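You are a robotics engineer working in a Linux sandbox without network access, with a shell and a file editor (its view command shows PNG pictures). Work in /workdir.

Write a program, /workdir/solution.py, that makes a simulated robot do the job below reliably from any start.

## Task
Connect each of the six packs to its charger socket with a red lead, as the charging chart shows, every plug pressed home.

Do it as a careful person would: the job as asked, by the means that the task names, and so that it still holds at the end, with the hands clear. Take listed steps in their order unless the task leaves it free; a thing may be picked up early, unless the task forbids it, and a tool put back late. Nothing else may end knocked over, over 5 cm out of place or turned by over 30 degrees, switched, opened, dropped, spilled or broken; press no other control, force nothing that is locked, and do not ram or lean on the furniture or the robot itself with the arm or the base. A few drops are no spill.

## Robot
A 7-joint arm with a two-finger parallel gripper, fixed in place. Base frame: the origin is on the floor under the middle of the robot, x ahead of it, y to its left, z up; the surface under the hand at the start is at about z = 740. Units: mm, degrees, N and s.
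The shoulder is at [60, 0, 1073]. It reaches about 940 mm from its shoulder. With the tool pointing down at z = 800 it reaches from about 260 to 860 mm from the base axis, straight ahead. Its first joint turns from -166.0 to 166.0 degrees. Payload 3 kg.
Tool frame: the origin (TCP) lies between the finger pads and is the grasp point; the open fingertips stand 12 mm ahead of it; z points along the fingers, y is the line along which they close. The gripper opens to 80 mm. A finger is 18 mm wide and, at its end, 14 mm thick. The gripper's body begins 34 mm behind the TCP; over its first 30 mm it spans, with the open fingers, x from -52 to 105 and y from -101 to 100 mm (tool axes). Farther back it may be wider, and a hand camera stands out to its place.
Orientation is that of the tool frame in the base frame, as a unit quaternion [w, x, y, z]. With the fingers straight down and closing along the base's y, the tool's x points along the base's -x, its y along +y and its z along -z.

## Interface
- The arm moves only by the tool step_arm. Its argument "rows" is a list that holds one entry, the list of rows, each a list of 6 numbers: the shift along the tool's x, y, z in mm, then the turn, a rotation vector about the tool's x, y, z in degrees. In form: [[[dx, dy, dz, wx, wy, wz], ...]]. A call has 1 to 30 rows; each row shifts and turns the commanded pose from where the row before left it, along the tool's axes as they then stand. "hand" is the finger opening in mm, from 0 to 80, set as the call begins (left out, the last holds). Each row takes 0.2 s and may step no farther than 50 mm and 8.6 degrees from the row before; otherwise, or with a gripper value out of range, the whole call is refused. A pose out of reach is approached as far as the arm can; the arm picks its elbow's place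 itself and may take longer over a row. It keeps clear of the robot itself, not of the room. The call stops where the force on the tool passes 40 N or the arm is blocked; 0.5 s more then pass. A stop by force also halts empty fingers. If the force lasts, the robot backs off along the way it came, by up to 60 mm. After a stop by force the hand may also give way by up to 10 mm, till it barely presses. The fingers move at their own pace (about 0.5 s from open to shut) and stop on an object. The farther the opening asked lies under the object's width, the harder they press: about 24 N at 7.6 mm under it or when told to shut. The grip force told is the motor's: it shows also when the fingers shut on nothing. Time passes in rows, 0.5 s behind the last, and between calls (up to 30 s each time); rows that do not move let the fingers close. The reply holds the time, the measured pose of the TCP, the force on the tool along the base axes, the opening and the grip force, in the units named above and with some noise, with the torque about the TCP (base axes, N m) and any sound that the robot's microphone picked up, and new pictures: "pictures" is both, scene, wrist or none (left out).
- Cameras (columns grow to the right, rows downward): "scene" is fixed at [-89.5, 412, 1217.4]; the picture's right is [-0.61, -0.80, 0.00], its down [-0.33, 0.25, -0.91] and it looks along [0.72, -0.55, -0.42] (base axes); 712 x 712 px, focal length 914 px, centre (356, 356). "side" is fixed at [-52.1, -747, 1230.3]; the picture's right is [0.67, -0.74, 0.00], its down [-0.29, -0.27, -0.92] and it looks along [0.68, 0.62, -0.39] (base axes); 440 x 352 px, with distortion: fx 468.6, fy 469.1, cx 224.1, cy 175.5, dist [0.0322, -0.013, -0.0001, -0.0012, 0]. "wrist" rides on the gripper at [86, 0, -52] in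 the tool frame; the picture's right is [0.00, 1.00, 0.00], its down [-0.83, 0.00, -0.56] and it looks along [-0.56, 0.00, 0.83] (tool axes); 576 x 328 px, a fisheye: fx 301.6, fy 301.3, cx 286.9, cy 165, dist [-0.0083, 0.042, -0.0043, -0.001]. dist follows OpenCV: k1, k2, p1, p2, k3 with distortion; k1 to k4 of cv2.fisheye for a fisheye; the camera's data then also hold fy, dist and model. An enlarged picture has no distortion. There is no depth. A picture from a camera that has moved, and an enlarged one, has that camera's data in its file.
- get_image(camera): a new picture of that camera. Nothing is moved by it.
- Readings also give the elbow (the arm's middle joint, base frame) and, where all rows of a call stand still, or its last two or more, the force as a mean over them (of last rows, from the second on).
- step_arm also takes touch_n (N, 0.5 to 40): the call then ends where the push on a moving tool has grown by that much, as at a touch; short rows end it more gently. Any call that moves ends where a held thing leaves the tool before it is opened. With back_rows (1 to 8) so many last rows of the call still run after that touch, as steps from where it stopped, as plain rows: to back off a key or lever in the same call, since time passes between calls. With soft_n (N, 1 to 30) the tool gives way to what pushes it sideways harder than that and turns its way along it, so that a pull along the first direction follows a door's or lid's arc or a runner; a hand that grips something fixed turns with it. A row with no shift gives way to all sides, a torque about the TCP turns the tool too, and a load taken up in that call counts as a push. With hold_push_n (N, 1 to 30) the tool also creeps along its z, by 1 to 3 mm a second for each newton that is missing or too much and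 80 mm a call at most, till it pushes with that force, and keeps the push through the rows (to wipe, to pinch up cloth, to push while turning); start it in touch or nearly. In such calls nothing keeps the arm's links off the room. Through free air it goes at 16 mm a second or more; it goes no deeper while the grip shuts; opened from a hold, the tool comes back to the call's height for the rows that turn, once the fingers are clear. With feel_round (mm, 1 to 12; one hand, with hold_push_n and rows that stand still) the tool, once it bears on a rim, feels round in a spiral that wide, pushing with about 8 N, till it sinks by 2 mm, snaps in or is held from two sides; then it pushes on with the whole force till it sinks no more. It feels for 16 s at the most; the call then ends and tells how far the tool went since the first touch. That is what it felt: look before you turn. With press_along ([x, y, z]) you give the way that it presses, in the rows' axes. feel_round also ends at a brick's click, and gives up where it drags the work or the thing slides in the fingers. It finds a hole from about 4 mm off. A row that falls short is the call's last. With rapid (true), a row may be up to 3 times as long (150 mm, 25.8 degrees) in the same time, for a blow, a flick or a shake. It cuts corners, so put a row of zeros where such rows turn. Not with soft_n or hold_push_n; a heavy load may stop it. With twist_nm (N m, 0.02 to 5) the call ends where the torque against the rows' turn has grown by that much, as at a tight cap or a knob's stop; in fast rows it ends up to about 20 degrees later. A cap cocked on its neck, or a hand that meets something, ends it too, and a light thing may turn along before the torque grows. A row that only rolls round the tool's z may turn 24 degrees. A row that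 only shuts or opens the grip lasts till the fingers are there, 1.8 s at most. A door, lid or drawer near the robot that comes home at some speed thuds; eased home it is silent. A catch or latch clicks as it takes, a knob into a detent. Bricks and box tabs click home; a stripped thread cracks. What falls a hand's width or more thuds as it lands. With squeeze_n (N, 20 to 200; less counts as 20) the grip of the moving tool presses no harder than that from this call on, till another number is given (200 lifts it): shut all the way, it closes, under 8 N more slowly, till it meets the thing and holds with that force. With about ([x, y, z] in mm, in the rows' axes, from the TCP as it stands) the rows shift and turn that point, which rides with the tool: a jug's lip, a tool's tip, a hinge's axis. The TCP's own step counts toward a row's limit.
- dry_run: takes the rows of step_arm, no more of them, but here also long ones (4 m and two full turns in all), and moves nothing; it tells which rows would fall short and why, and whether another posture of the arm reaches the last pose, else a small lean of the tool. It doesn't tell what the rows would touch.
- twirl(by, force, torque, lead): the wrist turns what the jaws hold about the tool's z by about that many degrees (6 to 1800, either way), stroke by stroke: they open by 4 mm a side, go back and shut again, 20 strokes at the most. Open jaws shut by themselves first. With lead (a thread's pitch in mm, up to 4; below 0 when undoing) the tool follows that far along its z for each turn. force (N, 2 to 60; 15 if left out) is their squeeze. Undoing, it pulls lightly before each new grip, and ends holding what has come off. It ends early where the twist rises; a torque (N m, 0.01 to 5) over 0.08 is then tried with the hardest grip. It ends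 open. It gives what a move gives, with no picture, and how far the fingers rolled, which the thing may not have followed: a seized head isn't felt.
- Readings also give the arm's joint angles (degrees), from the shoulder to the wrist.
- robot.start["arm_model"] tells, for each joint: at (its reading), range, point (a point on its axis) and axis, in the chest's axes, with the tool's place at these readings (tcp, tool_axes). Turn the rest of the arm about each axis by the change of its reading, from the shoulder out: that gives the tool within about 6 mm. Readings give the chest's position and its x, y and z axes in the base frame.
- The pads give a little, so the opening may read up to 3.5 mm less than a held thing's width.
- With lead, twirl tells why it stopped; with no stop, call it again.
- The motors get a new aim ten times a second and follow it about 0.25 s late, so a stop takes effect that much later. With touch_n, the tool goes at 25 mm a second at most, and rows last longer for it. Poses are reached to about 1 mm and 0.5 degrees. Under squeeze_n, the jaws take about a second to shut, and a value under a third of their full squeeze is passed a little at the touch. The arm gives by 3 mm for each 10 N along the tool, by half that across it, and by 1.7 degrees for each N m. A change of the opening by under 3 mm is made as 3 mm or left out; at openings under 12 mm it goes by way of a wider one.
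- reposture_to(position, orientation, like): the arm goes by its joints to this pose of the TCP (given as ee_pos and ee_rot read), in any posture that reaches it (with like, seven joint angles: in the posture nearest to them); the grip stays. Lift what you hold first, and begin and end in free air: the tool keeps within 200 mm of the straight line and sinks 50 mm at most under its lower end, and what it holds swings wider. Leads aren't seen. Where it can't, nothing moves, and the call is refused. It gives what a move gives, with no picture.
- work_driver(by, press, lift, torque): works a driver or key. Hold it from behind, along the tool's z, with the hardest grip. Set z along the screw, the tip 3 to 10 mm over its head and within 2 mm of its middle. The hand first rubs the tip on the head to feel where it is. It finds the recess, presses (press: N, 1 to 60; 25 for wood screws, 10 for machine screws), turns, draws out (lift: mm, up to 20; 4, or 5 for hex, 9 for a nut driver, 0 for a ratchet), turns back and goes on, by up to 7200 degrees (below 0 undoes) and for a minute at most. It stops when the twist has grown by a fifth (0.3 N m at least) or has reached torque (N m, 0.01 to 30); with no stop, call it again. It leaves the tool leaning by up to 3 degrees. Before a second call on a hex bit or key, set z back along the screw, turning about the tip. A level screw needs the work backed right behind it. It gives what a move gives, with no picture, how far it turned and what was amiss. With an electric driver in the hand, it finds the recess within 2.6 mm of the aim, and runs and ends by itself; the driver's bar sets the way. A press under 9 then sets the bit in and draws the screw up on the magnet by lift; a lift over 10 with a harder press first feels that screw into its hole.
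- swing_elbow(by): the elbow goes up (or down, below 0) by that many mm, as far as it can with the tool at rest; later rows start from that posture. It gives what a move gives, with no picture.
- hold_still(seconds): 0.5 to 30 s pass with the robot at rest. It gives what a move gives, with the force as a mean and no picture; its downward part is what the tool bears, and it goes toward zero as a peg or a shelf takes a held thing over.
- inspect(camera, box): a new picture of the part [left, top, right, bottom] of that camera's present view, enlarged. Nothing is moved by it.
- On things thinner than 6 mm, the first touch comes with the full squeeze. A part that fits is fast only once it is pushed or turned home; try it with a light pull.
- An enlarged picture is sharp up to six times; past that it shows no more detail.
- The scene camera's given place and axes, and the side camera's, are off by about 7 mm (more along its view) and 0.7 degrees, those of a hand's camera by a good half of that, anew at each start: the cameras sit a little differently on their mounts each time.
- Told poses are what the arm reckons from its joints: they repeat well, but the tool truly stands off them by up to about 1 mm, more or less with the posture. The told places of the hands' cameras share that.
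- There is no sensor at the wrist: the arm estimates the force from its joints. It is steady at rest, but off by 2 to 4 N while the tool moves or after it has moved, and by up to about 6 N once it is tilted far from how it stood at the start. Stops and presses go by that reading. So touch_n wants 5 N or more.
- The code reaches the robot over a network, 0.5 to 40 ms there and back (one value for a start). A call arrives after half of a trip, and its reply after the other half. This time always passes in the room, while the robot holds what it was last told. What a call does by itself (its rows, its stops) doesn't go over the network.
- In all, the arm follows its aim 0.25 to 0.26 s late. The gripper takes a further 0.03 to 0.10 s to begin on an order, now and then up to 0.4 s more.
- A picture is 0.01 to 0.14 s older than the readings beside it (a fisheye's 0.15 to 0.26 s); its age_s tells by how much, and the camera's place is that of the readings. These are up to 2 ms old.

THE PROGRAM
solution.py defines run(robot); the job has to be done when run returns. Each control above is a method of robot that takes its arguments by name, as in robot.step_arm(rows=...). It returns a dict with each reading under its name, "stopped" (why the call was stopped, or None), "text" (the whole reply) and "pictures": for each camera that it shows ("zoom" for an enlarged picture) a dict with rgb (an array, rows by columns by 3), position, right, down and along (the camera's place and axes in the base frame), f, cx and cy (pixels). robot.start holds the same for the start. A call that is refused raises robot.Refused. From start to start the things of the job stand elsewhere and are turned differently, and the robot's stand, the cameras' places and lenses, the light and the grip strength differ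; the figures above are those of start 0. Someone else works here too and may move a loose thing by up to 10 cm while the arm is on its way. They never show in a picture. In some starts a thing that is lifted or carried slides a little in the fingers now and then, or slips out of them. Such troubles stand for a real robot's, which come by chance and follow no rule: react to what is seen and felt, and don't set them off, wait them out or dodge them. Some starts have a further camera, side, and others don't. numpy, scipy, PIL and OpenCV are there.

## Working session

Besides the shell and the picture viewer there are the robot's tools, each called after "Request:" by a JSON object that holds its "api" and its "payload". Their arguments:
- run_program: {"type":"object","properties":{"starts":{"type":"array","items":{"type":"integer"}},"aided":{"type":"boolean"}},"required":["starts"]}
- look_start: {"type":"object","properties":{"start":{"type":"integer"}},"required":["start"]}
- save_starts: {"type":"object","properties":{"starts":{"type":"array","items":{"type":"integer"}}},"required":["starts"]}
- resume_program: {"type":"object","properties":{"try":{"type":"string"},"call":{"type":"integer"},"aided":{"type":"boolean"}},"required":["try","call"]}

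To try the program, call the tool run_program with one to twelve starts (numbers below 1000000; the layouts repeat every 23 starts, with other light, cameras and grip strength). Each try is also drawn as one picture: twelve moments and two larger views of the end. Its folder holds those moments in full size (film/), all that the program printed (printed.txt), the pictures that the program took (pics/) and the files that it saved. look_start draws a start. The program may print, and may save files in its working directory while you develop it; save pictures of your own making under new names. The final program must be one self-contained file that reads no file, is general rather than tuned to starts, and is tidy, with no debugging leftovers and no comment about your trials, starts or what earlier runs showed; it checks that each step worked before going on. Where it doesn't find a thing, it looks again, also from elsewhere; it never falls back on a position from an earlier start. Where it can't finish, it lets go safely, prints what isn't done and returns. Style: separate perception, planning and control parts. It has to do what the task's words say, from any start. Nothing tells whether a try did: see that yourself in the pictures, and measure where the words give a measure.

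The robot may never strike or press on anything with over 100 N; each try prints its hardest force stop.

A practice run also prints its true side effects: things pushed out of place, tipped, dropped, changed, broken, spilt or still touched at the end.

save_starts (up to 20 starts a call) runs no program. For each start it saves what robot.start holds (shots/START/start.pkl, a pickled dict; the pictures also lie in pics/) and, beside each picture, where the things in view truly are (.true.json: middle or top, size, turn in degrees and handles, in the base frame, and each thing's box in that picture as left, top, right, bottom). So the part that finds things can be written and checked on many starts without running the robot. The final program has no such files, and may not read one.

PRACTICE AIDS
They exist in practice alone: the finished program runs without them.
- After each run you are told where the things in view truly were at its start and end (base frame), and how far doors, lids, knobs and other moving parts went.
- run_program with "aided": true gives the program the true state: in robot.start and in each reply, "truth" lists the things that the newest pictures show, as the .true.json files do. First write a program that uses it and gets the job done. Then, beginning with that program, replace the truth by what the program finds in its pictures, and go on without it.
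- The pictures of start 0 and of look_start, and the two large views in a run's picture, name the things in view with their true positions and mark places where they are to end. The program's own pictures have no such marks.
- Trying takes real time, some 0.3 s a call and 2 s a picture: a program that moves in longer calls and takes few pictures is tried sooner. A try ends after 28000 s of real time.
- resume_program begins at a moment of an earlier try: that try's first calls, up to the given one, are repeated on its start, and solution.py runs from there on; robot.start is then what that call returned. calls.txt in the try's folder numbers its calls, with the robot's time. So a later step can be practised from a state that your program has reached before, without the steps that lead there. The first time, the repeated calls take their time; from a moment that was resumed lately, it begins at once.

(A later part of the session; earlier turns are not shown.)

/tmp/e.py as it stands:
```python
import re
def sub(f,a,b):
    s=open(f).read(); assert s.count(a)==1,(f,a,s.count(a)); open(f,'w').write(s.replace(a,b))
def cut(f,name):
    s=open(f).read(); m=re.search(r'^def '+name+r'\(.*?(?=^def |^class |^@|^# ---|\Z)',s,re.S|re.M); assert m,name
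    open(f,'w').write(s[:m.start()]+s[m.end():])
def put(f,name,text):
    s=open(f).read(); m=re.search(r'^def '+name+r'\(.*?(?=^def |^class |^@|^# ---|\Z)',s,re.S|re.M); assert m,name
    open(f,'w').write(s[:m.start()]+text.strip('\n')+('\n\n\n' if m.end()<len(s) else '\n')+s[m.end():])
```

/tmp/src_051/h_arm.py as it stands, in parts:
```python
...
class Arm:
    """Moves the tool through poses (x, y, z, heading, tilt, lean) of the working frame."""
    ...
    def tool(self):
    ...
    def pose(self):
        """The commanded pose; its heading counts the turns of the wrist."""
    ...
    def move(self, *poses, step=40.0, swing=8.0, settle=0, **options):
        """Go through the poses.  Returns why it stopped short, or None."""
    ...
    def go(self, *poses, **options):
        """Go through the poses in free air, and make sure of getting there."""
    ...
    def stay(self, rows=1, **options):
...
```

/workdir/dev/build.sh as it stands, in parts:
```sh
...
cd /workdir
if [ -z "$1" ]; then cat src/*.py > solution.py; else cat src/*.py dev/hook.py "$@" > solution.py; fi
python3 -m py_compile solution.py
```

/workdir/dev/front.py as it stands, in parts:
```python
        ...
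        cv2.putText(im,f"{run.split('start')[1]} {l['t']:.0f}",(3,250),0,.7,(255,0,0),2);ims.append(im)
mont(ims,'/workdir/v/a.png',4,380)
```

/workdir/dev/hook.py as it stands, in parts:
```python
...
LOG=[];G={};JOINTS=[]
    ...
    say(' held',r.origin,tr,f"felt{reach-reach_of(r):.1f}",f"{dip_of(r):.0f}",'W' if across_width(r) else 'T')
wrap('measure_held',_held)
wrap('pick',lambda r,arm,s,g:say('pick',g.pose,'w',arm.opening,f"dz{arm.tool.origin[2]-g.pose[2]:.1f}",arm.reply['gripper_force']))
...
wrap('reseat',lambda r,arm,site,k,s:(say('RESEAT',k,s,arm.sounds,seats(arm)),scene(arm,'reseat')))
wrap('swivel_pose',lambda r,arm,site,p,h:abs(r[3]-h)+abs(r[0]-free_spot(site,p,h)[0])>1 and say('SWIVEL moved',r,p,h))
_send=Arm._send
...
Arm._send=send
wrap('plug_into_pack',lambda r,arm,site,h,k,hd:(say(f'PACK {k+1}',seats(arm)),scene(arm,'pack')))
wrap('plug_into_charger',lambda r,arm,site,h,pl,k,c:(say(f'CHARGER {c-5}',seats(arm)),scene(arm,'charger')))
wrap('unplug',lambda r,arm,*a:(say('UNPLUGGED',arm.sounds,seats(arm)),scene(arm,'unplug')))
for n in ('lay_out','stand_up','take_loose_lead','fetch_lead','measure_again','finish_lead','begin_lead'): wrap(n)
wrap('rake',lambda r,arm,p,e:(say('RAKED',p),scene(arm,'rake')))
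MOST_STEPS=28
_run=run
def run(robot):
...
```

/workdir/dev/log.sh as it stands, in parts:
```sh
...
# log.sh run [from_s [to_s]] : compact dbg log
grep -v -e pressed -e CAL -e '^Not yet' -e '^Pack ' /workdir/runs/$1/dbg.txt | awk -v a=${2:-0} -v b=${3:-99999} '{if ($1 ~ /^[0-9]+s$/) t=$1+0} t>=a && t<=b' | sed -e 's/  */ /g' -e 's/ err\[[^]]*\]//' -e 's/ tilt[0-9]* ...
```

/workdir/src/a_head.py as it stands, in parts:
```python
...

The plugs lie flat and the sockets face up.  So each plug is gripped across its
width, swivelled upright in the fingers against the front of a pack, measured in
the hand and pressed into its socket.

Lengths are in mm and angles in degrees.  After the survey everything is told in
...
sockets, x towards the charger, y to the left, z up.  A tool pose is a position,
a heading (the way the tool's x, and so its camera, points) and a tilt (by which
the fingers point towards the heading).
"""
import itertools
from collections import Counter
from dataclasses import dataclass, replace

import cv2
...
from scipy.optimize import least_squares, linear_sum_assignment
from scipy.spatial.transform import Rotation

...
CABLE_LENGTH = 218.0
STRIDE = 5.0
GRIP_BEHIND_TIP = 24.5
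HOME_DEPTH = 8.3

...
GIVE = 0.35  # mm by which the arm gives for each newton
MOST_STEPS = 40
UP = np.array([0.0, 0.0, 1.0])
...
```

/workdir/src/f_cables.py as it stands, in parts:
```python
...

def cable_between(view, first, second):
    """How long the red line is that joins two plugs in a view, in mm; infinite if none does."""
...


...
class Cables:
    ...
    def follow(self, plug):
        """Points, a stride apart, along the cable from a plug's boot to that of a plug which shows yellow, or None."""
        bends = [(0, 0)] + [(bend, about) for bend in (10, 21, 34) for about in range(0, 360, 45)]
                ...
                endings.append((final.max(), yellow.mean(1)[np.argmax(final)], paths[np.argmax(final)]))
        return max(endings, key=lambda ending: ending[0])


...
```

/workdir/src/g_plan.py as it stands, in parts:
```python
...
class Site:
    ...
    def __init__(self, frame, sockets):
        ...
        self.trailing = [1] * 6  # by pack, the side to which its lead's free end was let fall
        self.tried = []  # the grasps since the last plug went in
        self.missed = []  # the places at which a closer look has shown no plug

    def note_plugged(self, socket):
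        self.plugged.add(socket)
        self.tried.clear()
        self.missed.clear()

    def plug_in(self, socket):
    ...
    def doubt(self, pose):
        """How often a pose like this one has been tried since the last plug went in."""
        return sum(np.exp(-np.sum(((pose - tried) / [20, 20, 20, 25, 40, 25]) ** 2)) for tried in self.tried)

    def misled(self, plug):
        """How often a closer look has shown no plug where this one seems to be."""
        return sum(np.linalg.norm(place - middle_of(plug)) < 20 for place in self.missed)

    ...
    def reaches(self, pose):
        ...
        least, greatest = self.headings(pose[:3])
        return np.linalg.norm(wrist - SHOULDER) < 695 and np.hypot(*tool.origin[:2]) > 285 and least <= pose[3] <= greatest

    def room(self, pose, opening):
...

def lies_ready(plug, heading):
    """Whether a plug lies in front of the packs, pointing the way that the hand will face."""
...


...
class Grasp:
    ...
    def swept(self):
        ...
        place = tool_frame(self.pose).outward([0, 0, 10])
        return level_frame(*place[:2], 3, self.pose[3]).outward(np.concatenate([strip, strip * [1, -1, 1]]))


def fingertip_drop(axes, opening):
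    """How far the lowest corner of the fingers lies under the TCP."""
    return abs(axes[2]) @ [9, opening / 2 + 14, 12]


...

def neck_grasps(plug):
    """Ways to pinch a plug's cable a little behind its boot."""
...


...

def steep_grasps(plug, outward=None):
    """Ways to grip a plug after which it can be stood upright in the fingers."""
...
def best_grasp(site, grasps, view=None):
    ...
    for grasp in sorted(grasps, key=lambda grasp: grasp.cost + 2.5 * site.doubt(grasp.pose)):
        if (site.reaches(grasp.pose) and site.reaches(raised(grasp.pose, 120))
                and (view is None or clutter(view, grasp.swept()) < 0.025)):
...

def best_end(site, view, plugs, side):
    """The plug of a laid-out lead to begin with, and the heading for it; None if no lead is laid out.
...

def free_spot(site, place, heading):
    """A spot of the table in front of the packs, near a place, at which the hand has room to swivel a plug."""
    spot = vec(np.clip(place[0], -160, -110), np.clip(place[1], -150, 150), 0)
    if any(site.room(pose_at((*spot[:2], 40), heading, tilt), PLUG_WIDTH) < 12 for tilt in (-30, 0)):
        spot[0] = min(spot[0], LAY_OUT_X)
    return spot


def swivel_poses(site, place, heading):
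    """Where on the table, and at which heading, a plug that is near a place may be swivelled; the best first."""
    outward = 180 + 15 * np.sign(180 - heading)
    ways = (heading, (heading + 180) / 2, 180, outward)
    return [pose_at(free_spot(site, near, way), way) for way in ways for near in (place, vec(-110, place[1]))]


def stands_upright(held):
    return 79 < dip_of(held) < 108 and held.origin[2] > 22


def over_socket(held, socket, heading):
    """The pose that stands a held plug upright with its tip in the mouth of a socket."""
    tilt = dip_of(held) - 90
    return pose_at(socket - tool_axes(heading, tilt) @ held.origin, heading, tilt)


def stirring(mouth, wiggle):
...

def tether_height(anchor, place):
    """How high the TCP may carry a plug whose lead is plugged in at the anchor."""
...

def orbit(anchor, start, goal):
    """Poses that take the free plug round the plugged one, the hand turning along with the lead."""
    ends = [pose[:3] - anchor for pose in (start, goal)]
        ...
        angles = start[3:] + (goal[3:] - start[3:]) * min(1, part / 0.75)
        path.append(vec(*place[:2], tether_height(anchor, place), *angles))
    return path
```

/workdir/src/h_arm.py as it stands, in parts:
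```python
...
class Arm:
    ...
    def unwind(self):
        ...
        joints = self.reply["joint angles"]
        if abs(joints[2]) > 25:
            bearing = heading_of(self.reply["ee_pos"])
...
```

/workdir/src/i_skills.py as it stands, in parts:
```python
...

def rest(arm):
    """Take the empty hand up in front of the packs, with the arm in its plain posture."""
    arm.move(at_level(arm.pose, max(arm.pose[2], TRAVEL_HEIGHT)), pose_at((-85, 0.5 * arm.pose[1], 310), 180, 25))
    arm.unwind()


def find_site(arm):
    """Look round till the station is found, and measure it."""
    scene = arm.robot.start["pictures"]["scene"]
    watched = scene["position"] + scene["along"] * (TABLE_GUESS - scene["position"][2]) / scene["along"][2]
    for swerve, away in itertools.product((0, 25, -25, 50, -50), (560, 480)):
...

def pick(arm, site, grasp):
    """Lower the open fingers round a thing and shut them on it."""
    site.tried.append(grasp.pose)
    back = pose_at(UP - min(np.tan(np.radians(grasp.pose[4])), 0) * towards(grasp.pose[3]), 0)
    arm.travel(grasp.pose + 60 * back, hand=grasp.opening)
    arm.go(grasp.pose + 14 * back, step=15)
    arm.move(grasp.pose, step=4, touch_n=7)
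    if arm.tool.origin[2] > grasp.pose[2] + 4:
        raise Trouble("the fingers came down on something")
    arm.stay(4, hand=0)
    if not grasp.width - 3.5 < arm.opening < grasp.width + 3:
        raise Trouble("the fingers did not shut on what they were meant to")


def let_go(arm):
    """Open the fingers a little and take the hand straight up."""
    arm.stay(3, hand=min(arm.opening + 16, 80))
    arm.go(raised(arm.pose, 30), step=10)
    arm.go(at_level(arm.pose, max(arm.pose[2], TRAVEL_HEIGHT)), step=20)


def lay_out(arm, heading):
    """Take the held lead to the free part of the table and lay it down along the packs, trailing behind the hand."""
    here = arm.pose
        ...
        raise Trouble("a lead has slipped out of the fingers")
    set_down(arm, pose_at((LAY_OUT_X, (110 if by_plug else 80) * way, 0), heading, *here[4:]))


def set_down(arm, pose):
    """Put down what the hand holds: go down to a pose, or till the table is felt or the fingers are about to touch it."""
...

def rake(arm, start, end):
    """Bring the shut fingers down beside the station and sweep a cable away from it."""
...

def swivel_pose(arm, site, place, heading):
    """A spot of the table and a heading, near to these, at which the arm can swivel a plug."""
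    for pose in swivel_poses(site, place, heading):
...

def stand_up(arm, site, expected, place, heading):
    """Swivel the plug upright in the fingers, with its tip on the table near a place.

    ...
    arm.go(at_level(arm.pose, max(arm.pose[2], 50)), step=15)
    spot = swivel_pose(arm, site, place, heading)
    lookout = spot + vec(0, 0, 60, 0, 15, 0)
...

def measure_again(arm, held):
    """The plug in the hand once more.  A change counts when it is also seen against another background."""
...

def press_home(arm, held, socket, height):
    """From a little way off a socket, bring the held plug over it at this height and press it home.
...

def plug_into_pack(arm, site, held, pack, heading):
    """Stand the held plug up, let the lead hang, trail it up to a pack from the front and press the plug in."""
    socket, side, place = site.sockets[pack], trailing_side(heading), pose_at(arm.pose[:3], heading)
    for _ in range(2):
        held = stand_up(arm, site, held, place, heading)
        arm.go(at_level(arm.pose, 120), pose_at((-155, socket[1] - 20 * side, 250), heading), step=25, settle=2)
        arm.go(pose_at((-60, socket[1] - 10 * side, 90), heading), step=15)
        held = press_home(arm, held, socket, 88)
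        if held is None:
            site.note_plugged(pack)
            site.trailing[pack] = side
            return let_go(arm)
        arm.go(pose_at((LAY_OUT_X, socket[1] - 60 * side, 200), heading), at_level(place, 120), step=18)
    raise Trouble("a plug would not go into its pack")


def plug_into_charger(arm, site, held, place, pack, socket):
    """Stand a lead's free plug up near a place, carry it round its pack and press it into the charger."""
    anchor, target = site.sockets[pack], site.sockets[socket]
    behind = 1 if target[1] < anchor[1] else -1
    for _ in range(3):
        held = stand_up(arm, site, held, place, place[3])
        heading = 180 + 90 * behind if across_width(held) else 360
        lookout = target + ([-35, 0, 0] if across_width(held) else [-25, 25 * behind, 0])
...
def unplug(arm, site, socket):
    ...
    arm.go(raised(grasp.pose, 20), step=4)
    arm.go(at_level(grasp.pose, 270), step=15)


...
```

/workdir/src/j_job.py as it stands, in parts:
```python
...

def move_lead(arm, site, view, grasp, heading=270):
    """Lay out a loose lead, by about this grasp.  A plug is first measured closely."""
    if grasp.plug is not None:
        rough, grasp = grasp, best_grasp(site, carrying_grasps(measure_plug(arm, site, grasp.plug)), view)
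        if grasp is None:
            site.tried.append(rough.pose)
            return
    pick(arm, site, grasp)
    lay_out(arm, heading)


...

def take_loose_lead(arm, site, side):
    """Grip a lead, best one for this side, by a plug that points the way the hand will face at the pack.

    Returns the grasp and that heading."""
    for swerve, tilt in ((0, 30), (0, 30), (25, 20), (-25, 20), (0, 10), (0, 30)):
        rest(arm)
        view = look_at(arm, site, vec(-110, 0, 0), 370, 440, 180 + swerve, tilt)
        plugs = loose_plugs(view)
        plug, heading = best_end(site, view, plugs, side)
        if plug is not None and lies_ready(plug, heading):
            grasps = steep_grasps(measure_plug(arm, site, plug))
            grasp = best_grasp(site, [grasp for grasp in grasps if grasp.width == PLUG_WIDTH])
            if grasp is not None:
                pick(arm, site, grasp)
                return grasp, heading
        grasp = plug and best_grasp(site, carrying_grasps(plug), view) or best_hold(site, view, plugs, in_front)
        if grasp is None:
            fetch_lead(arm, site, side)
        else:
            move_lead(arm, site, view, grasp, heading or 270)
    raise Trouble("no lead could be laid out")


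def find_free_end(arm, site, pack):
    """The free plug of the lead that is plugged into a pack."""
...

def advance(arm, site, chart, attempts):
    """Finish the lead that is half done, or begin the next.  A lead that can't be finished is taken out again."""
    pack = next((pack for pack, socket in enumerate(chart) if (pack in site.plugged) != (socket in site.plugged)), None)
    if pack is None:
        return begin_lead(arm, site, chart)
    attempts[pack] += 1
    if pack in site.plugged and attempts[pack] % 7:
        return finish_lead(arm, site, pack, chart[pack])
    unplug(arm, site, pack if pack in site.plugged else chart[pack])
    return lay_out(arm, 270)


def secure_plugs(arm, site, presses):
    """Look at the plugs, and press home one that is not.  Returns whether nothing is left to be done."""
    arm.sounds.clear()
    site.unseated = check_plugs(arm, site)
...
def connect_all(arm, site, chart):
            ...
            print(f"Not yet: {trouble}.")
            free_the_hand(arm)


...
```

```bash
cd /workdir; python3 - <<'E'
import glob,re,numpy as np
seen={}
for f in sorted(glob.glob('runs/0[45]*/dbg.txt')):
    for l in open(f):
        if l.startswith('CAL='):
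            c=eval(l[4:l.index(')')+1]);k=int(f.split('start')[1].split('/')[0])%23
            seen[k]=c
for k in sorted(seen):
    o,h=seen[k][1],seen[k][2];print(k,np.round(o[:2]),round(h),'rel bearing',round(np.degrees(np.arctan2(o[1],o[0]))-h),'r',round(np.hypot(*o[:2])),end=' | ')
E
sed -n '/^def seen_empty/,/^$/p' src/c_station.py; cat src/c_station.py | sed -n 1,40p
```

```text
0 [ 519. -143.] 0 rel bearing -16 r 538 | 1 [ 519. -143.] 0 rel bearing -16 r 538 | 2 [569. -93.] 0 rel bearing -9 r 577 | 3 [569. -42.] 0 rel bearing -4 r 570 | 4 [569. -94.] 0 rel bearing -9 r 577 | 5 [519. -43.] 0 rel bearing -5 r 521 | 6 [519.   6.] 0 rel bearing 1 r 519 | 7 [570.   7.] 0 rel bearing 1 r 570 | 8 [520. -92.] 0 rel bearing -10 r 528 | 9 [619. -94.] 0 rel bearing -9 r 626 | 10 [504. 301.] 45 rel bearing -14 r 587 | 11 [569.   7.] 0 rel bearing 1 r 569 | 12 [ 569. -194.] 0 rel bearing -19 r 601 | 13 [433. 372.] 45 rel bearing -4 r 571 | 14 [ 568. -194.] 0 rel bearing -19 r 601 | 15 [519. -43.] 0 rel bearing -5 r 520 | 16 [363. 442.] 45 rel bearing 6 r 572 | 17 [519. -93.] 0 rel bearing -10 r 527 | 18 [519.   7.] 0 rel bearing 1 r 519 | def seen_empty(views, place):
    """Whether the bare rim of a socket shows in at least two of these views."""
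    return sum(measure_socket(view, place, np.eye(3), 1.5) is not None for view in views) >= 2


# ---------------------------------------------------------------------------
# Perception: the sockets
# ---------------------------------------------------------------------------

def find_station(view, table):
    """The station's frame, from the two rows of yellow socket frames; None if not in view."""
    marks = np.array([part.mean(0) for part in blobs(yellowness(view.rgb) > 0.4, 25)])
    if len(marks) < 8:
        return None
    on_packs = view.at_height(marks, table + PACK_TOP)[:, :2]
    on_charger = view.at_height(marks, table + CHARGER_TOP)[:, :2]
    sockets = nominal_sockets()
    best, best_score = None, 7.0
    for a, b in itertools.permutations(on_charger, 2):
        span = np.linalg.norm(a - b)
        steps = round(span / PITCH)
        heading = heading_of(a - b) - 90
        if not 2 <= steps <= 5 or abs(span / steps - PITCH) > 3 or towards(heading)[:2] @ unit(a + b) < 0:
            continue
        axes = turn([0, 0, heading])
        for first in range(6, 12 - steps):
            middle = axes @ (sockets[first] + sockets[first + steps]) / 2
            frame = Frame(vec(*((a + b) / 2 - middle[:2]), table), axes)
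            expected = frame.outward(sockets)[:, None, :2]
            misses = np.r_[np.linalg.norm(expected[:6] - on_packs, axis=2).min(1),
                           np.linalg.norm(expected[6:] - on_charger, axis=2).min(1)]
            score = np.clip(1 - (misses / 12) ** 2, 0, 1).sum()
            if score > best_score:
                best, best_score = frame, score
    return best


def measure_socket(view, place, axes, reach):
    """The pixel of a socket's middle, from the edges of its rim; None if they are not clear."""
    grid = np.arange(-140, 141) / 10
    points = place + grid[:, None, None] * axes[:, 0] + grid[None, :, None] * axes[:, 1]
    if not view.shows(view.project(points[::280, ::280])).all():
        return None
    colours = view.colours(points)
```

```bash
cd /workdir; cp -r src /tmp/src_054
python3 - <<'E'
exec(open('dev/e.py').read())
A,F,G,H,I,J=('src/'+n for n in ('a_head.py','f_cables.py','g_plan.py','h_arm.py','i_skills.py','j_job.py'))
sub(A,'MOST_STEPS = 40','MOST_STEPS = 45')
sub(A,'''The plugs lie flat and the sockets face up.  So each plug is gripped across its
width, swivelled upright in the fingers against the front of a pack, measured in
the hand and pressed into its socket.
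''','''The plugs lie flat and the sockets face up.  So each lead is first laid out in
front of the packs.  There one plug is gripped steeply, swivelled upright in the
fingers with its tip on the table, measured in the hand and pressed into a pack.
The cable is then traced to its other plug, which goes into the charger likewise.
''')
sub(A,'''the fingers point towards the heading).''','''the fingers point towards the heading) and a lean (to the side).''')
sub(A,'''a heading (the way the tool's x, and so its camera, points) and a tilt (by which''','''a heading (the way the tool's x, and so its camera, points), a tilt (by which''')
sub(A,'''STRIDE = 5.0
''','''STRIDE = 5.0
SPAN = 0.69  # how far a cable reaches with ease, as a share of its length
''')
# ---- perception
cut(F,'cable_between')
sub(F,'''        """Points, a stride apart, along the cable from a plug's boot to that of a plug which shows yellow, or None."""''',
'''        """Points, a stride apart, along the cable from a plug's boot, and whether they clearly lead to another plug."""''')
sub(F,'''        return max(endings, key=lambda ending: ending[0])
''','''        score, yellow, path = max(endings, key=lambda ending: ending[0])
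        return path, score > 0 and yellow > 0.55

    def crowding(self, points, path):
        """The share of these points that a cable other than the one along this path, or its plug, takes up."""
        plug = along_plug(plug_at_end(path), np.arange(0, BOOT_END, STRIDE))
        apart = (cdist(points, path).min(1) > 8) & (cdist(points, plug).min(1) > 14)
        return float(np.mean(apart & (np.maximum(*self.shares(points)) > 0.8)))


def plug_at_end(path):
    """Roughly the plug at the end of a cable."""
    way = unit(path[-1] - path[-3])
    return plug_frame(path[-1] + (BOOT_END - PLUG_LENGTH / 2) * way, heading_of(way), np.degrees(np.arcsin(-way[2])))
''')
sub(A,'from scipy.spatial.transform','from scipy.spatial.distance import cdist\nfrom scipy.spatial.transform')
# ---- site
sub(G,'''        self.tried = []  # the grasps since the last plug went in
        self.missed = []  # the places at which a closer look has shown no plug

    def note_plugged(self, socket):
        self.plugged.add(socket)
        self.tried.clear()
        self.missed.clear()
''','''        self.anchor = None  # where the lead in hand is plugged in, if it is
        self.laid = 0  # how often a lead has been laid out since the last plug went in
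        self.tried = []  # the grasps since a lead was last laid out or plugged in
        self.missed = []  # the places at which a closer look has shown no plug that can be gripped

    def note_laid(self):
        self.laid += 1
        self.tried, self.missed = [], []

    def note_plugged(self, socket):
        self.plugged.add(socket)
        self.unseated.pop(socket, None)
        self.laid, self.tried, self.missed = 0, [], []
''')
sub(G,'''        """How often a pose like this one has been tried since the last plug went in."""''','''        """How often a pose like this one has been tried lately."""''')
sub(G,'''    def misled(self, plug):
        """How often a closer look has shown no plug where this one seems to be."""''','''    def tries(self, plug):
        """How often the fingers have lately gone for a plug where this one is."""
        return sum(np.linalg.norm(pose[:3] - middle_of(plug)) < 25 for pose in self.tried)

    def misled(self, plug):
        """How often a closer look has been in vain where this plug seems to be."""''')
sub(G,'''        return np.linalg.norm(wrist - SHOULDER) < 695 and np.hypot(*tool.origin[:2]) > 285 and least <= pose[3] <= greatest
''','''        return (225 < np.linalg.norm(wrist - SHOULDER) < 695 and np.hypot(*tool.origin[:2]) > 285
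                and least <= pose[3] <= greatest)
''')
put(G,'lies_ready','''
def lies_ready(site, plug, heading):
    """Whether a plug points the way that the hand will face.  The oftener it was laid out, the less is asked."""
    return plug.axes[:, 0] @ towards(heading) > 0.75 - 0.45 * max(site.laid - 1, 0) and site.tries(plug) < 2
''')
sub(G,'''        return level_frame(*place[:2], 3, self.pose[3]).outward(np.concatenate([strip, strip * [1, -1, 1]]))
''','''        return level_frame(*place[:2], 3, self.pose[3]).outward(np.concatenate([strip, strip * [1, -1, 1]]))

    def taken(self):
        """Points of the space that the fingers take up or sweep as they shut."""
        block = box_points((-9, self.width / 2, -12), (9, self.opening / 2 + 14, 12), 4)
        return tool_frame(self.pose).outward(np.concatenate([block, block * [1, -1, 1]]))
''')
put(G,'neck_grasps','''
def pinch_grasps(path):
    """Ways to pinch a traced cable; the nearer to its far end, the better."""
    grasps = []
    for back, swerve, tilt in itertools.product(range(2, 16), (0, -20, 20, -40, 40), (0, 20, -15)):
        along = unit(path[-back] - path[-back - 2])
        heading = nearest_turn(heading_of(along) + swerve, 225)
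        axes = tool_axes(heading, tilt)
        place = path[-back - 1] - axes @ [0, 0, 2]
        place[2] = max(place[2], fingertip_drop(axes, 0) + 0.4)
        cost = back / 5 + (abs(swerve) + abs(tilt)) / 30 + 2 * abs(along[2]) ** 3
        grasps.append(Grasp(pose_at(place, heading, tilt), 22, 2 * CABLE_RADIUS, cost))
    return grasps
''')
sub(G,'''def steep_grasps(plug, outward=None):''','''def among(cables, path, grasps):
    """The grasps at the lead along a path, each the dearer the more of other leads is in the fingers' way."""
    return [replace(grasp, cost=grasp.cost + 40 * cables.crowding(grasp.taken(), path)) for grasp in grasps]


def steep_grasps(plug, outward=None):''')
sub(G,'''        if (site.reaches(grasp.pose) and site.reaches(raised(grasp.pose, 120))''','''        if (site.reaches(grasp.pose) and site.reaches(at_level(grasp.pose, TRAVEL_HEIGHT))''')
put(G,'best_end','''
def laid_ends(site, view, plugs, side):
    """The plugs of laid-out leads, each with the heading for plugging it in; the best to begin with comes first.

    An end that lets the other one fall to the given side is preferred."""
    def worth(plug, bend):
        off_line = np.hypot(plug.origin[0] - LAY_OUT_X, max(abs(plug.origin[1]) - 130, 0))
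        ready = abs(bend) > 10 and lies_ready(site, plug, heading_for(bend))
        return (min(abs(bend), 22 + abs(bend) / 20) + 14 * ready + 8 * side * trailing_side(heading_for(bend))
                - off_line / 6 - 15 * site.misled(plug))

    ends = [(plug, bend_of(view, plug)) for plug in plugs if in_front(plug.origin) and plug.origin[0] < -70]
    return [(plug, heading_for(bend)) for plug, bend in sorted(ends, key=lambda end: -worth(*end))]


def first_grasp(site, plug):
    """The best way to grip a lead's first plug: across its width, unless it will not lie flat."""
    grasps = steep_grasps(plug)
    flat = best_grasp(site, [grasp for grasp in grasps if grasp.width == PLUG_WIDTH])
    return best_grasp(site, grasps) if flat is None and site.laid > 2 else flat


def second_grasp(site, cables, path, plug):
    """The best way to grip the free plug of a lead that is plugged in; None if there is none, or none has worked."""
    if plug is None or site.tries(plug) > 1:
        return None
    outward = heading_of(plug.axes[:, 0] + 0.5 * unit(plug.origin - site.anchor))
    return best_grasp(site, among(cables, path, steep_grasps(plug, outward)))
''')
put(G,'free_spot','''
def free_spot(site, place, heading):
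    """A spot of the table in front of the packs, near a place, that the lead reaches and where the hand has room."""
    x, y = np.clip(place[0], -160, -110), np.clip(place[1], -150, 150)
    if any(site.room(pose_at((x, y, 40), heading, tilt), PLUG_WIDTH) < 12 for tilt in (-30, 0)):
        x = min(x, LAY_OUT_X)
    if site.anchor is not None:
        x = max(x, -145)
        aside = np.sqrt((SPAN * CABLE_LENGTH) ** 2 - x ** 2)
        y = np.clip(y, site.anchor[1] - aside, site.anchor[1] + aside)
    return vec(x, y, 0)


def turned_along(anchor, pose, spot):
    """The upright pose at a spot, turned from a pose by as much as the lead swings round its anchor on the way."""
    swing = nearest_turn(heading_of(spot - anchor) - heading_of(pose[:3] - anchor), 0)
    return pose_at(spot, pose[3] + swing)


def front_place(anchor, azimuth, length):
    """The pose in front of the packs, about this way from the anchor, for a hand that holds so much of its cable."""
    aside = np.clip(anchor[1] + SPAN * length * towards(azimuth)[1], -150, 150) - anchor[1]
    away = vec(-np.sqrt((SPAN * length) ** 2 - aside ** 2), aside, -anchor[2])
    return pose_at(anchor + away, heading_of(away) % 360)
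''')
put(G,'tether_height','''
def tether_height(anchor, place, length=CABLE_LENGTH):
    """How high the TCP may carry a lead that is plugged in at the anchor, with so much cable between them."""
    apart = np.linalg.norm(place[:2] - anchor[:2])
    return min(anchor[2] + 20 + np.sqrt(max((0.633 * length) ** 2 - max(apart - 15, 0) ** 2, 40 ** 2)), 170)
''')
sub(G,'def orbit(anchor, start, goal):','def orbit(anchor, start, goal, length=CABLE_LENGTH):')
sub(G,'"""Poses that take the free plug round the plugged one, the hand turning along with the lead."""','"""Poses that take a lead\'s free end round the plugged one, the hand turning along with the lead."""')
sub(G,'tether_height(anchor, place), *angles))','tether_height(anchor, place, length), *angles))')
# ---- arm
sub(H,'if abs(joints[2]) > 25:','if abs(joints[2]) > 12:')
put(I,'rest','''
def rest(arm):
    """Take the empty hand up in front of the packs, with the arm in its plain posture."""
    arm.move(at_level(arm.pose, max(arm.pose[2], TRAVEL_HEIGHT)))
    for _ in range(2):
        stopped = arm.move(pose_at((-85, 0.5 * arm.pose[1], 310), 180, 25))
        arm.unwind()
        if not stopped:
            return
''')
put(I,'measure_held','''
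def trace_lead(arm, site, pack):
    """Look from several sides till the lead in a pack can be followed.  Returns the cables and the lead's path.

    If its end stays unclear, only the first part of the path is returned."""
    side, views = site.trailing[pack], []
    for x, y, swerve, tilt in ((-30, 50, 0, 32), (-30, 60, -65, 8), (-10, 40, 0, 0), (-30, 40, 65, 8),
                               (50, 70, 20, 32), (50, -60, 0, 28), (-30, -60, -30, 20)):
        target = vec(x, site.sockets[pack][1] + side * y, 45)
        views.append(look_at(arm, site, target, 325, 328, 180 + side * swerve, tilt))
        if len(views) > 3:
            cables = Cables(views)
            path, clear = cables.follow(site.plug_in(pack))
            if clear:
                return cables, path
    return cables, path[:28]


def measure_end(arm, site, path):
    """The plug at the end of a traced lead; None if the trace stops short of it or it is not seen clearly."""
    rough = plug_at_end(path)
    if len(path) * STRIDE < CABLE_LENGTH - 20:
        return None
    try:
        plug = measure_plug(arm, site, rough)
    except Trouble:
        return None
    ends = along_plug(plug, np.arange(BOOT_END - 12, BOOT_END + 12))
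    return plug if cdist(ends, path[-1:]).min() < 8 and plug.axes[:, 0] @ rough.axes[:, 0] > 0.6 else None


def see_held(arm, reach):
    """The plug in the hand, in the tool's frame, given about how far it reaches beyond the TCP; None if unclear."""
    arm.stay(2)
    if arm.opening < PLUG_THICKNESS - 3.5:
        raise Trouble("the plug has slipped out of the fingers")
    return fit_held(arm.look(138, at=(287, 259)), reach if arm.opening < PLUG_WIDTH - 4 else None)


def measure_held(arm, reach):
    """The plug in the hand, looked at against another background if need be."""
    for _ in range(2):
        held = see_held(arm, reach)
        if held is not None:
            return held
        arm.go(arm.pose + vec(-12, 0, 5, 0, 0, 0))
    raise Trouble("the plug in the hand is not seen clearly")


def measure_again(arm, held):
    """The upright plug in the hand once more.  A change counts when it is also seen against another background."""
    seen = [held]
    for _ in range(4):
        now = see_held(arm, reach_of(held))
        if now is not None and dip_of(now) > 40:
            if any(abs(dip_of(now) - dip_of(before)) < 6 and np.linalg.norm(now.origin - before.origin) < 2.2
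                   for before in seen):
                return now
            seen.append(now)
        arm.go(arm.pose + vec(-11, 0, 0, 0, 0, 0))
    return held
''')
s=open(I).read();i=s.rindex('def measure_again');j=s.index('def press_home');open(I,'w').write(s[:i]+s[j:])
put(I,'pick','''
def pick(arm, site, grasp):
    """Lower the open fingers round a thing and shut them on it."""
    site.tried.append(grasp.pose)
    back = pose_at(UP - min(np.tan(np.radians(grasp.pose[4])), 0) * towards(grasp.pose[3]), 0)
    hover = grasp.pose + 60 * back
    arm.travel(at_level(hover, max(hover[2], TRAVEL_HEIGHT + 15)), hand=grasp.opening)
    arm.unwind()
    arm.go(hover)
    arm.go(grasp.pose + 14 * back, step=15)
    arm.move(grasp.pose, step=4, touch_n=7)
    if arm.tool.origin[2] > grasp.pose[2] + 4:
        raise Trouble("the fingers came down on something")
    if arm.stay(4, hand=0):
        arm.go(raised(grasp.pose, 1.5), step=4)
        arm.stay(4, hand=0)
    if not (arm.holding and grasp.width - 3.5 < arm.opening < grasp.width + 3):
        raise Trouble("the fingers did not shut on what they were meant to")
''')
put(I,'let_go','''
def let_go(arm):
    """Open the fingers a little and take the hand straight up."""
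    opening = min(arm.opening + 16, 80)
    if arm.stay(3, hand=opening):
        arm.stay(3, hand=opening)
    arm.go(raised(arm.pose, 30), step=10)
    arm.move(at_level(arm.pose, max(arm.pose[2], TRAVEL_HEIGHT)), step=20)
''')
sub(I,'def lay_out(arm, heading):','def lay_out(arm, site, heading):')
sub(I,'''heading, *here[4:]))

''','''heading, *here[4:]))
    site.note_laid()

''')
sub(I,'''def rake(arm, start, end):''','''def carry_round(arm, anchor, goal, length=CABLE_LENGTH):
    """Lift the held end of a lead and take it round its anchor to above a goal."""
    way = orbit(anchor, arm.pose, goal, length)
    arm.go(at_level(arm.pose, max(arm.pose[2] + 10, way[0][2] - 20)), *way, step=12, swing=6)


def draw_forward(arm, site, cables, path, swerve):
    """Pinch a plugged lead's cable and put its free end down in front of the packs, so far round to its own side."""
    grasp = best_grasp(site, among(cables, path, pinch_grasps(path)))
    if grasp is None:
        raise Trouble("the hand has no room at the free end of a lead")
    pick(arm, site, grasp)
    at = int(np.argmin(cdist(path, grasp.pose[None, :3])))
    place = front_place(site.anchor, 180 + swerve * np.sign(grasp.pose[3] - 180), at * STRIDE)
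    carry_round(arm, site.anchor, place, at * STRIDE)
    set_down(arm, at_level(place, (CABLE_LENGTH - at * STRIDE) / 2))


def rake(arm, start, end):''')
put(I,'plug_into_pack','''
def plug_into_pack(arm, site, held, pack, heading):
    """Stand the held plug up, let the lead hang, trail it up to a pack from the front and press the plug in."""
    socket, side = site.sockets[pack], trailing_side(heading)
    place = pose_at(arm.pose[:3], np.clip(heading, arm.pose[3] - 45, arm.pose[3] + 45))
    heading = heading if across_width(held) else 360
    for _ in range(2):
        held = stand_up(arm, site, held, place)
        arm.go(at_level(arm.pose, 120), pose_at((-155, socket[1] - 20 * side, 250), heading), step=25, settle=2)
        arm.go(pose_at((-60, socket[1] - 10 * side, 90), heading), step=15)
        held = press_home(arm, held, socket, 88)
        if held is None:
            site.note_plugged(pack)
            site.trailing[pack] = side
            return let_go(arm)
        arm.go(pose_at((LAY_OUT_X, socket[1] - 60 * side, 200), heading), at_level(place, 120), step=18)
    raise Trouble("a plug would not go into its pack")
''')
sub(I,'def plug_into_charger(arm, site, held, place, pack, socket):','def plug_into_charger(arm, site, held, place, socket):')
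sub(I,'anchor, target = site.sockets[pack], site.sockets[socket]','anchor, target = site.anchor, site.sockets[socket]')
sub(I,'''        held = stand_up(arm, site, held, place, place[3])
''','''        held = stand_up(arm, site, held, place)
        if "pop" in arm.sounds:
            raise Trouble("a plug has come out of its socket")
''')
sub(I,'def stand_up(arm, site, expected, place, heading):','def stand_up(arm, site, expected, place):')
sub(I,'with its tip on the table near a place.','with its tip on the table, about in a given pose.')
sub(I,'spot = swivel_pose(arm, site, place, heading)','spot = swivel_pose(arm, site, place)')
sub(I,'def swivel_pose(arm, site, place, heading):','def swivel_pose(arm, site, place):')
sub(I,'"""A spot of the table and a heading, near to these, at which the arm can swivel a plug."""','"""A spot of the table and a heading, near to those of a pose, at which the arm can swivel a plug."""')
sub(I,'swivel_poses(site, place, heading):','swivel_poses(site, place):')
put(G,'swivel_poses','''
def swivel_poses(site, place):
    """Where on the table, and at which heading, a plug that is held near a pose may be swivelled; the best first."""
    heading = place[3]
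    ways = (heading, (heading + 180) / 2, 180, 180 + 15 * np.sign(180 - heading))
    return [pose_at(free_spot(site, near, way), way) for way in ways for near in (place, vec(-110, place[1]))]
''')
put(I,'free_the_hand','''
def free_the_hand(arm, site):
    """Put down in front of the packs whatever the hand holds, and take the hand up."""
    here = arm.pose
    if arm.holding:
        spot, height = pose_at(free_spot(site, here, here[3]), here[3]), max(here[2], 120)
        if here[0] > -60:
            arm.move(at_level(here, height), pose_at((-60, here[1], 120), here[3]), step=15)
        arm.move(at_level(spot, 55), step=15)
        arm.move(at_level(spot, 14), step=5, touch_n=6)
    arm.stay(3, hand=min(arm.opening + 16, 80))
    arm.move(at_level(arm.pose, max(arm.pose[2], TRAVEL_HEIGHT)), step=12)
''')
# ---- job
put(J,'move_lead','''
def move_lead(arm, site, view, grasp, heading=270):
    """Lay out a loose lead, by about this grasp.  A plug is first measured closely."""
    if grasp.plug is not None:
        rough, grasp = grasp.plug, best_grasp(site, carrying_grasps(measure_plug(arm, site, grasp.plug)), view)
        if grasp is None:
            return site.missed.append(middle_of(rough))
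    pick(arm, site, grasp)
    return lay_out(arm, site, heading)
''')
put(J,'take_loose_lead','''
def take_loose_lead(arm, site, side):
    """Grip a lead, best one for this side, by a plug that points the way the hand will face at the pack.

    Returns the grasp and that heading."""
    for swerve, tilt in ((0, 30), (0, 30), (25, 20), (-25, 20), (0, 10), (0, 30)):
        rest(arm)
        view = look_at(arm, site, vec(-110, 0, 0), 370, 440, 180 + swerve, tilt)
        plugs = loose_plugs(view)
        ends = laid_ends(site, view, plugs, side)
        for plug, heading in ends[:1 if site.laid < 3 else 3]:
            grasp = first_grasp(site, measure_plug(arm, site, plug)) if lies_ready(site, plug, heading) else None
            if grasp is not None:
                pick(arm, site, grasp)
                return grasp, heading
        plug, heading = ends[0] if ends else (None, 270)
        grasp = None if plug is None or site.misled(plug) else best_grasp(site, carrying_grasps(plug), view)
        grasp = grasp or best_hold(site, view, plugs, in_front)
        if grasp is None:
            fetch_lead(arm, site, side)
        else:
            move_lead(arm, site, view, grasp, heading)
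    raise Trouble("no lead could be laid out")
''')
cut(J,'find_free_end')
put(J,'finish_lead','''
def finish_lead(arm, site, pack, socket, attempt):
    """Plug a lead's free end into the charger or, where it can't be gripped for that, draw it to the front."""
    rest(arm)
    cables, path = trace_lead(arm, site, pack)
    grasp = second_grasp(site, cables, path, measure_end(arm, site, path))
    if grasp is None:
        return draw_forward(arm, site, cables, path, (45, 45, -15, -45)[attempt % 4])
    pick(arm, site, grasp)
    held = arm.tool.relative(grasp.plug)
    if grasp.pose[0] > PACK_FRONT:
        place = front_place(site.anchor, 135 if grasp.pose[3] < 180 else 225, CABLE_LENGTH)
        carry_round(arm, site.anchor, place)
    else:
        place = turned_along(site.anchor, grasp.pose, free_spot(site, grasp.pose, 180))
    return plug_into_charger(arm, site, held, place, socket)
''')
put(J,'advance','''
def advance(arm, site, chart, attempts):
    """Finish the lead that is half done, or begin the next.  A lead that can't be finished is taken out again."""
    half_done = [pack for pack, socket in enumerate(chart) if (pack in site.plugged) != (socket in site.plugged)]
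    site.anchor = None
    if not half_done:
        return begin_lead(arm, site, chart)
    pack = half_done[0]
    attempts[pack] += 1
    if pack in site.plugged and attempts[pack] % 9:
        site.anchor = site.sockets[pack]
        return finish_lead(arm, site, pack, chart[pack], attempts[pack])
    unplug(arm, site, pack if pack in site.plugged else chart[pack])
    return lay_out(arm, site, 270)
''')
sub(J,'''            free_the_hand(arm)
''','''            free_the_hand(arm, site)
    with suppress(Trouble):
        site.unseated = check_plugs(arm, site)
''')
sub(A,'from collections import Counter\n','from collections import Counter\nfrom contextlib import suppress\n')
sub(I,'''    arm.go(at_level(grasp.pose, 270), step=15)
''','''    arm.go(at_level(grasp.pose, 270), step=15)
''')
# hooks
K='dev/hook.py'
sub(K,"wrap('measure_held',_held)","wrap('see_held',lambda r,arm,reach:say(' held UNCLEAR -1 ?') if r is None else _held(r,arm,reach))")
sub(K,"lambda r,arm,site,p,h:abs(r[3]-h)+abs(r[0]-free_spot(site,p,h)[0])>1 and say('SWIVEL moved',r,p,h)","lambda r,arm,site,p:abs(r[3]-p[3])+abs(r[0]-free_spot(site,p,p[3])[0])>1 and say('SWIVEL moved',r,p)")
sub(K,"lambda r,arm,site,h,pl,k,c:","lambda r,arm,site,h,pl,c:")
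sub(K,"'measure_again','finish_lead'","'measure_held','finish_lead'")
sub(K,"MOST_STEPS=28\n","""def _traced(r,arm,site,pack):
    c,p=r;e=plug_at_end(p);G['path']=p;LOG[-1]['path']=p
    say('trace',len(c.views),len(p),descr(e),near(arm,along_plug(e,19)))
wrap('trace_lead',_traced)
wrap('measure_end',lambda r,arm,s,p:say('END none') if r is None else print('   end off',f"{cdist(along_plug(r,np.arange(BOOT_END-12,BOOT_END+12)),p[-1:]).min():.1f} {r.axes[:,0]@plug_at_end(p).axes[:,0]:.2f}"))
wrap('second_grasp',lambda r,site,c,p,plug:r is not None and c.crowding(r.taken(),p)>0 and print('   crowded',c.crowding(r.taken(),p)))
wrap('draw_forward',lambda r,arm,*a:(say('DRAWN',arm.pose),scene(arm,'drawn')))
_unwind=Arm.unwind
def unwind(self):
    j=self.reply['joint angles'];_unwind(self)
    if abs(self.reply['joint angles'][2])>12: say('UNWIND failed',j,self.pose)
Arm.unwind=unwind
MOST_STEPS=26
""")
E
sed -i 's/grep -v -e pressed/grep -v -e "end off" -e pressed/' dev/log.sh
dev/build.sh dev/none.py; python3 -m pyflakes solution.py 2>/dev/null | head; grep -n "lay_out(\|free_the_hand(\|best_end\|neck_\|cable_between" src/*
```

```text
src/i_skills.py:200:def lay_out(arm, site, heading):
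src/i_skills.py:390:def free_the_hand(arm, site):
src/j_job.py:14:    return lay_out(arm, site, heading)
src/j_job.py:90:    return lay_out(arm, site, 270)
src/j_job.py:116:            free_the_hand(arm, site)
```

```bash
cd /workdir; python3 - <<'E'
exec(open('dev/e.py').read())
I='src/i_skills.py'
sub(I,'''    set_down(arm, at_level(place, (CABLE_LENGTH - at * STRIDE) / 2))
''','''    set_down(arm, at_level(place, (CABLE_LENGTH - at * STRIDE) / 2))
    site.note_laid()
''')
E
cat > dev/t_a.py <<'E'
_sg=second_grasp
FORCED=set()
def second_grasp(site,cables,path,plug):
    k=int(round(2.5-site.anchor[1]/50))
    if k in (1,2,5) and k not in FORCED:
        FORCED.add(k);return None
    return _sg(site,cables,path,plug)
MOST_STEPS=24
E
dev/build.sh dev/t_a.py; python3 - <<'E'
exec(open('/workdir/dev/lib.py').read())
import time
L=[l for l in load('053_start84')['log'] if l['tag']=='find_free_end' and 126<=l['t']<=148]
s=site_of(L[0]);s.anchor=s.sockets[2];V=[blacked(l) for l in L]
C=Cables([V[i] for i in (0,1,3,5)]);t=time.time();P,ok=C.follow(s.plug_in(2));print(ok,len(P),time.time()-t,descr(plug_at_end(P)))
t=time.time();g=among(C,P,pinch_grasps(P));b=best_grasp(s,g);print(b,time.time()-t, np.round(sorted(x.cost for x in g)[:10],1))
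at=int(np.argmin(cdist(P,b.pose[None,:3])));pl=front_place(s.anchor,135,at*STRIDE);print(at,pl);print(np.array(orbit(s.anchor,b.pose,pl,at*STRIDE)))
t=time.time();print(second_grasp(s,C,P,plug_at_end(P)),time.time()-t)
for k in range(6):
    s.anchor=s.sockets[k];sd=side_of(k);p=pose_at(s.anchor*[1,1,0]+[-55,118*sd,30],180-58*sd)
    print(turned_along(s.anchor,p,free_spot(s,p,180)),front_place(s.anchor,180-45*sd,218),front_place(s.anchor,180+45*sd,130))
E
```

```text
True 44 0.63150954246521 [-31.65 152.13  18.72] h127.9 pitch51.7 roll0.0
Grasp(pose=array([-26.25, 114.23,  93.65, 121.47,   0.  ,   0.  ]), opening=22, width=4.8, cost=np.float64(3.1932607697597186), plug=None) 0.2801170349121094 [3.2 3.2 3.7 3.8 3.8 3.8 3.8 3.8 3.9 3.9]
29 [-70.75  95.75   0.   135.     0.     0.  ]
[[-23.95 101.69 117.46 122.97   0.     0.  ]
 [-21.25  89.25 128.17 124.48   0.     0.  ]
 [-19.49  76.43 135.61 125.98   0.     0.  ]
 [-22.56  75.16 135.61 127.48   0.     0.  ]
 [-25.54  73.71 135.61 128.99   0.     0.  ]
 [-28.43  72.08 135.61 130.49   0.     0.  ]
 [-31.22  70.28 135.61 131.99   0.     0.  ]
 [-33.89  68.32 135.61 133.5    0.     0.  ]
 [-41.42  71.82 131.53 135.     0.     0.  ]
 [-51.93  79.14 122.44 135.     0.     0.  ]
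 [-61.25  87.54 109.24 135.     0.     0.  ]
 [-70.75  95.75  93.   135.     0.     0.  ]]
Grasp(pose=array([-31.1 , 151.89,  32.85, 124.2 ,   4.21,   0.  ]), opening=np.float64(31.41954528701583), width=17.0, cost=np.float64(1.1620904315764855), plug=Frame(origin=array([-38.87, 161.42,   3.81]), axes=array([[-0.38, -0.79, -0.48],
       [ 0.49, -0.61,  0.62],
       [-0.79,  0.  ,  0.62]]))) 0.06108999252319336
[-110.    150.      0.    174.21    0.      0.  ] [-148.33  150.      0.    170.43    0.      0.  ] [-63.43  61.57   0.   225.     0.     0.  ]
[-110.    150.      0.    152.72    0.      0.  ] [-130.39  150.      0.    150.09    0.      0.  ] [-63.43  11.57   0.   225.     0.     0.  ]
[-110.   127.6    0.   144.     0.     0. ] [-106.36  131.36    0.    135.      0.      0.  ] [-63.43 -38.43   0.   225.     0.     0.  ]
[-110.  -127.6    0.   216.     0.     0. ] [-106.36 -131.36    0.    225.      0.      0.  ] [-63.43  38.43   0.   135.     0.     0.  ]
[-110.   -150.      0.    207.28    0.      0.  ] [-130.39 -150.      0.    209.91    0.      0.  ] [-63.43 -11.57   0.   135.     0.     0.  ]
[-110.   -150.      0.    185.79    0.      0.  ] [-148.33 -150.      0.    189.57    0.      0.  ] [-63.43 -61.57   0.   135.     0.     0.  ]
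```

```bash
cd /workdir; python3 - <<'E'
exec(open('dev/e.py').read())
G='src/g_plan.py'
sub(G,"heading = nearest_turn(heading_of(along) + swerve, 225)\n        axes = tool_axes(heading, tilt)\n        place = path","heading = nearest_turn(heading_of(along + 0.4 * unit(path[-back] - path[0])) + swerve, 225)\n        axes = tool_axes(heading, tilt)\n        place = path")
sub(G,"cost = back / 5 + (abs(swerve) + abs(tilt)) / 30 + 2 * abs(along[2]) ** 3","cost = back / 4 + (abs(swerve) + abs(tilt)) / 30 + abs(along[2]) ** 3")
E
dev/build.sh dev/t_a.py; python3 - <<'E'
exec(open('/workdir/dev/lib.py').read())
for run,a,b,k in (('053_start84',126,148,2),('053_start77',900,925,3),('053_start80',1565,1584,5)):
    L=[l for l in load(run)['log'] if l['tag']=='find_free_end' and a<=l['t']<=b]
    s=site_of(L[0]);s.anchor=s.sockets[k];V=[blacked(l) for l in L]
    C=Cables([V[i] for i in (0,1,3,5)]);P,ok=C.follow(s.plug_in(k));print(ok,len(P),descr(plug_at_end(P)))
    g0=pinch_grasps(P);g=among(C,P,g0);b=best_grasp(s,g);print(b.pose,b.cost,int(np.argmin(cdist(P,b.pose[None,:3]))))
    print(np.round([x.cost-y.cost for x,y in zip(g[::15],g0[::15])],1), np.round([s.room(x.pose,22) for x in g0[::15]]))
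E
```

```text
True 44 [-31.65 152.13  18.72] h127.9 pitch51.7 roll0.0
[-29.05 122.66  89.42  93.88   0.     0.  ] 3.629864588426565 31
[3.2 4.6 3.3 2.2 1.2 0.3 1.1 1.  1.  1.3 0.3 0.6 0.4 0.6] [-1.  4.  9. 13. 18. 23. 27. 32. 36. 40. 44. 46. 47. 46.]
True 43 [  68.43 -130.14    7.58] h74.8 pitch35.5 roll0.0
[  47.14 -151.14   54.71  293.92    0.      0.  ] 2.404389122281867 33
[0.5 0.3 0.6 0.4 0.5 0.2 0.1 0.  0.1 0.3 0.3 0.1 0.3 0.4] [-11. -11.  -7.  -7.  -7.  -0.  -1.   2.   4.   5.   6.   6.   6.   6.]
False 43 [-84.55  15.73  -6.07] h55.9 pitch60.6 roll0.0
[-93.54  -0.6   24.26 134.63   0.     0.  ] 2.639685755451627 39
[0.4 0.5 0.8 0.3 0.2 0.1 0.  0.  0.  0.  0.  0.  0.  0. ] [-8. -6. -6. -4. -5. -4. -4. -3. -1.  1.  4.  8. 11. 14.]
```

```bash
cd /workdir; python3 - <<'E'
src=open('/workdir/dev/lib.py').read()
exec(src)
exec(open('src/f_cables.py').read().replace('return path, score > 0 and yellow > 0.55','return path,(score,yellow)'))
L=[l for l in load('053_start80')['log'] if l['tag']=='find_free_end' and 1565<=l['t']<=1584]
s=site_of(L[0]);V=[blacked(l) for l in L];ims=[]
for sel in ((0,1,2,3,4,5),(0,1,3,5)):
    C=Cables([V[i] for i in sel]);P,ok=C.follow(s.plug_in(5));print(ok,P[-1])
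for i in sel:
    im=bgr(V[i]);cv2.polylines(im,[(V[i].project(P)*16).astype(np.int32)],False,(0,255,0),1,cv2.LINE_AA,4);ims.append(im)
mont(ims,'/workdir/v/a.png',4,330)
E
```

```text
(np.float64(-7.265049057536677), np.float32(0.5943154)) [-88.48   7.81  11.07]
(np.float64(-7.760650364557922), np.float32(0.5371357)) [-89.98   7.71  11.09]
```

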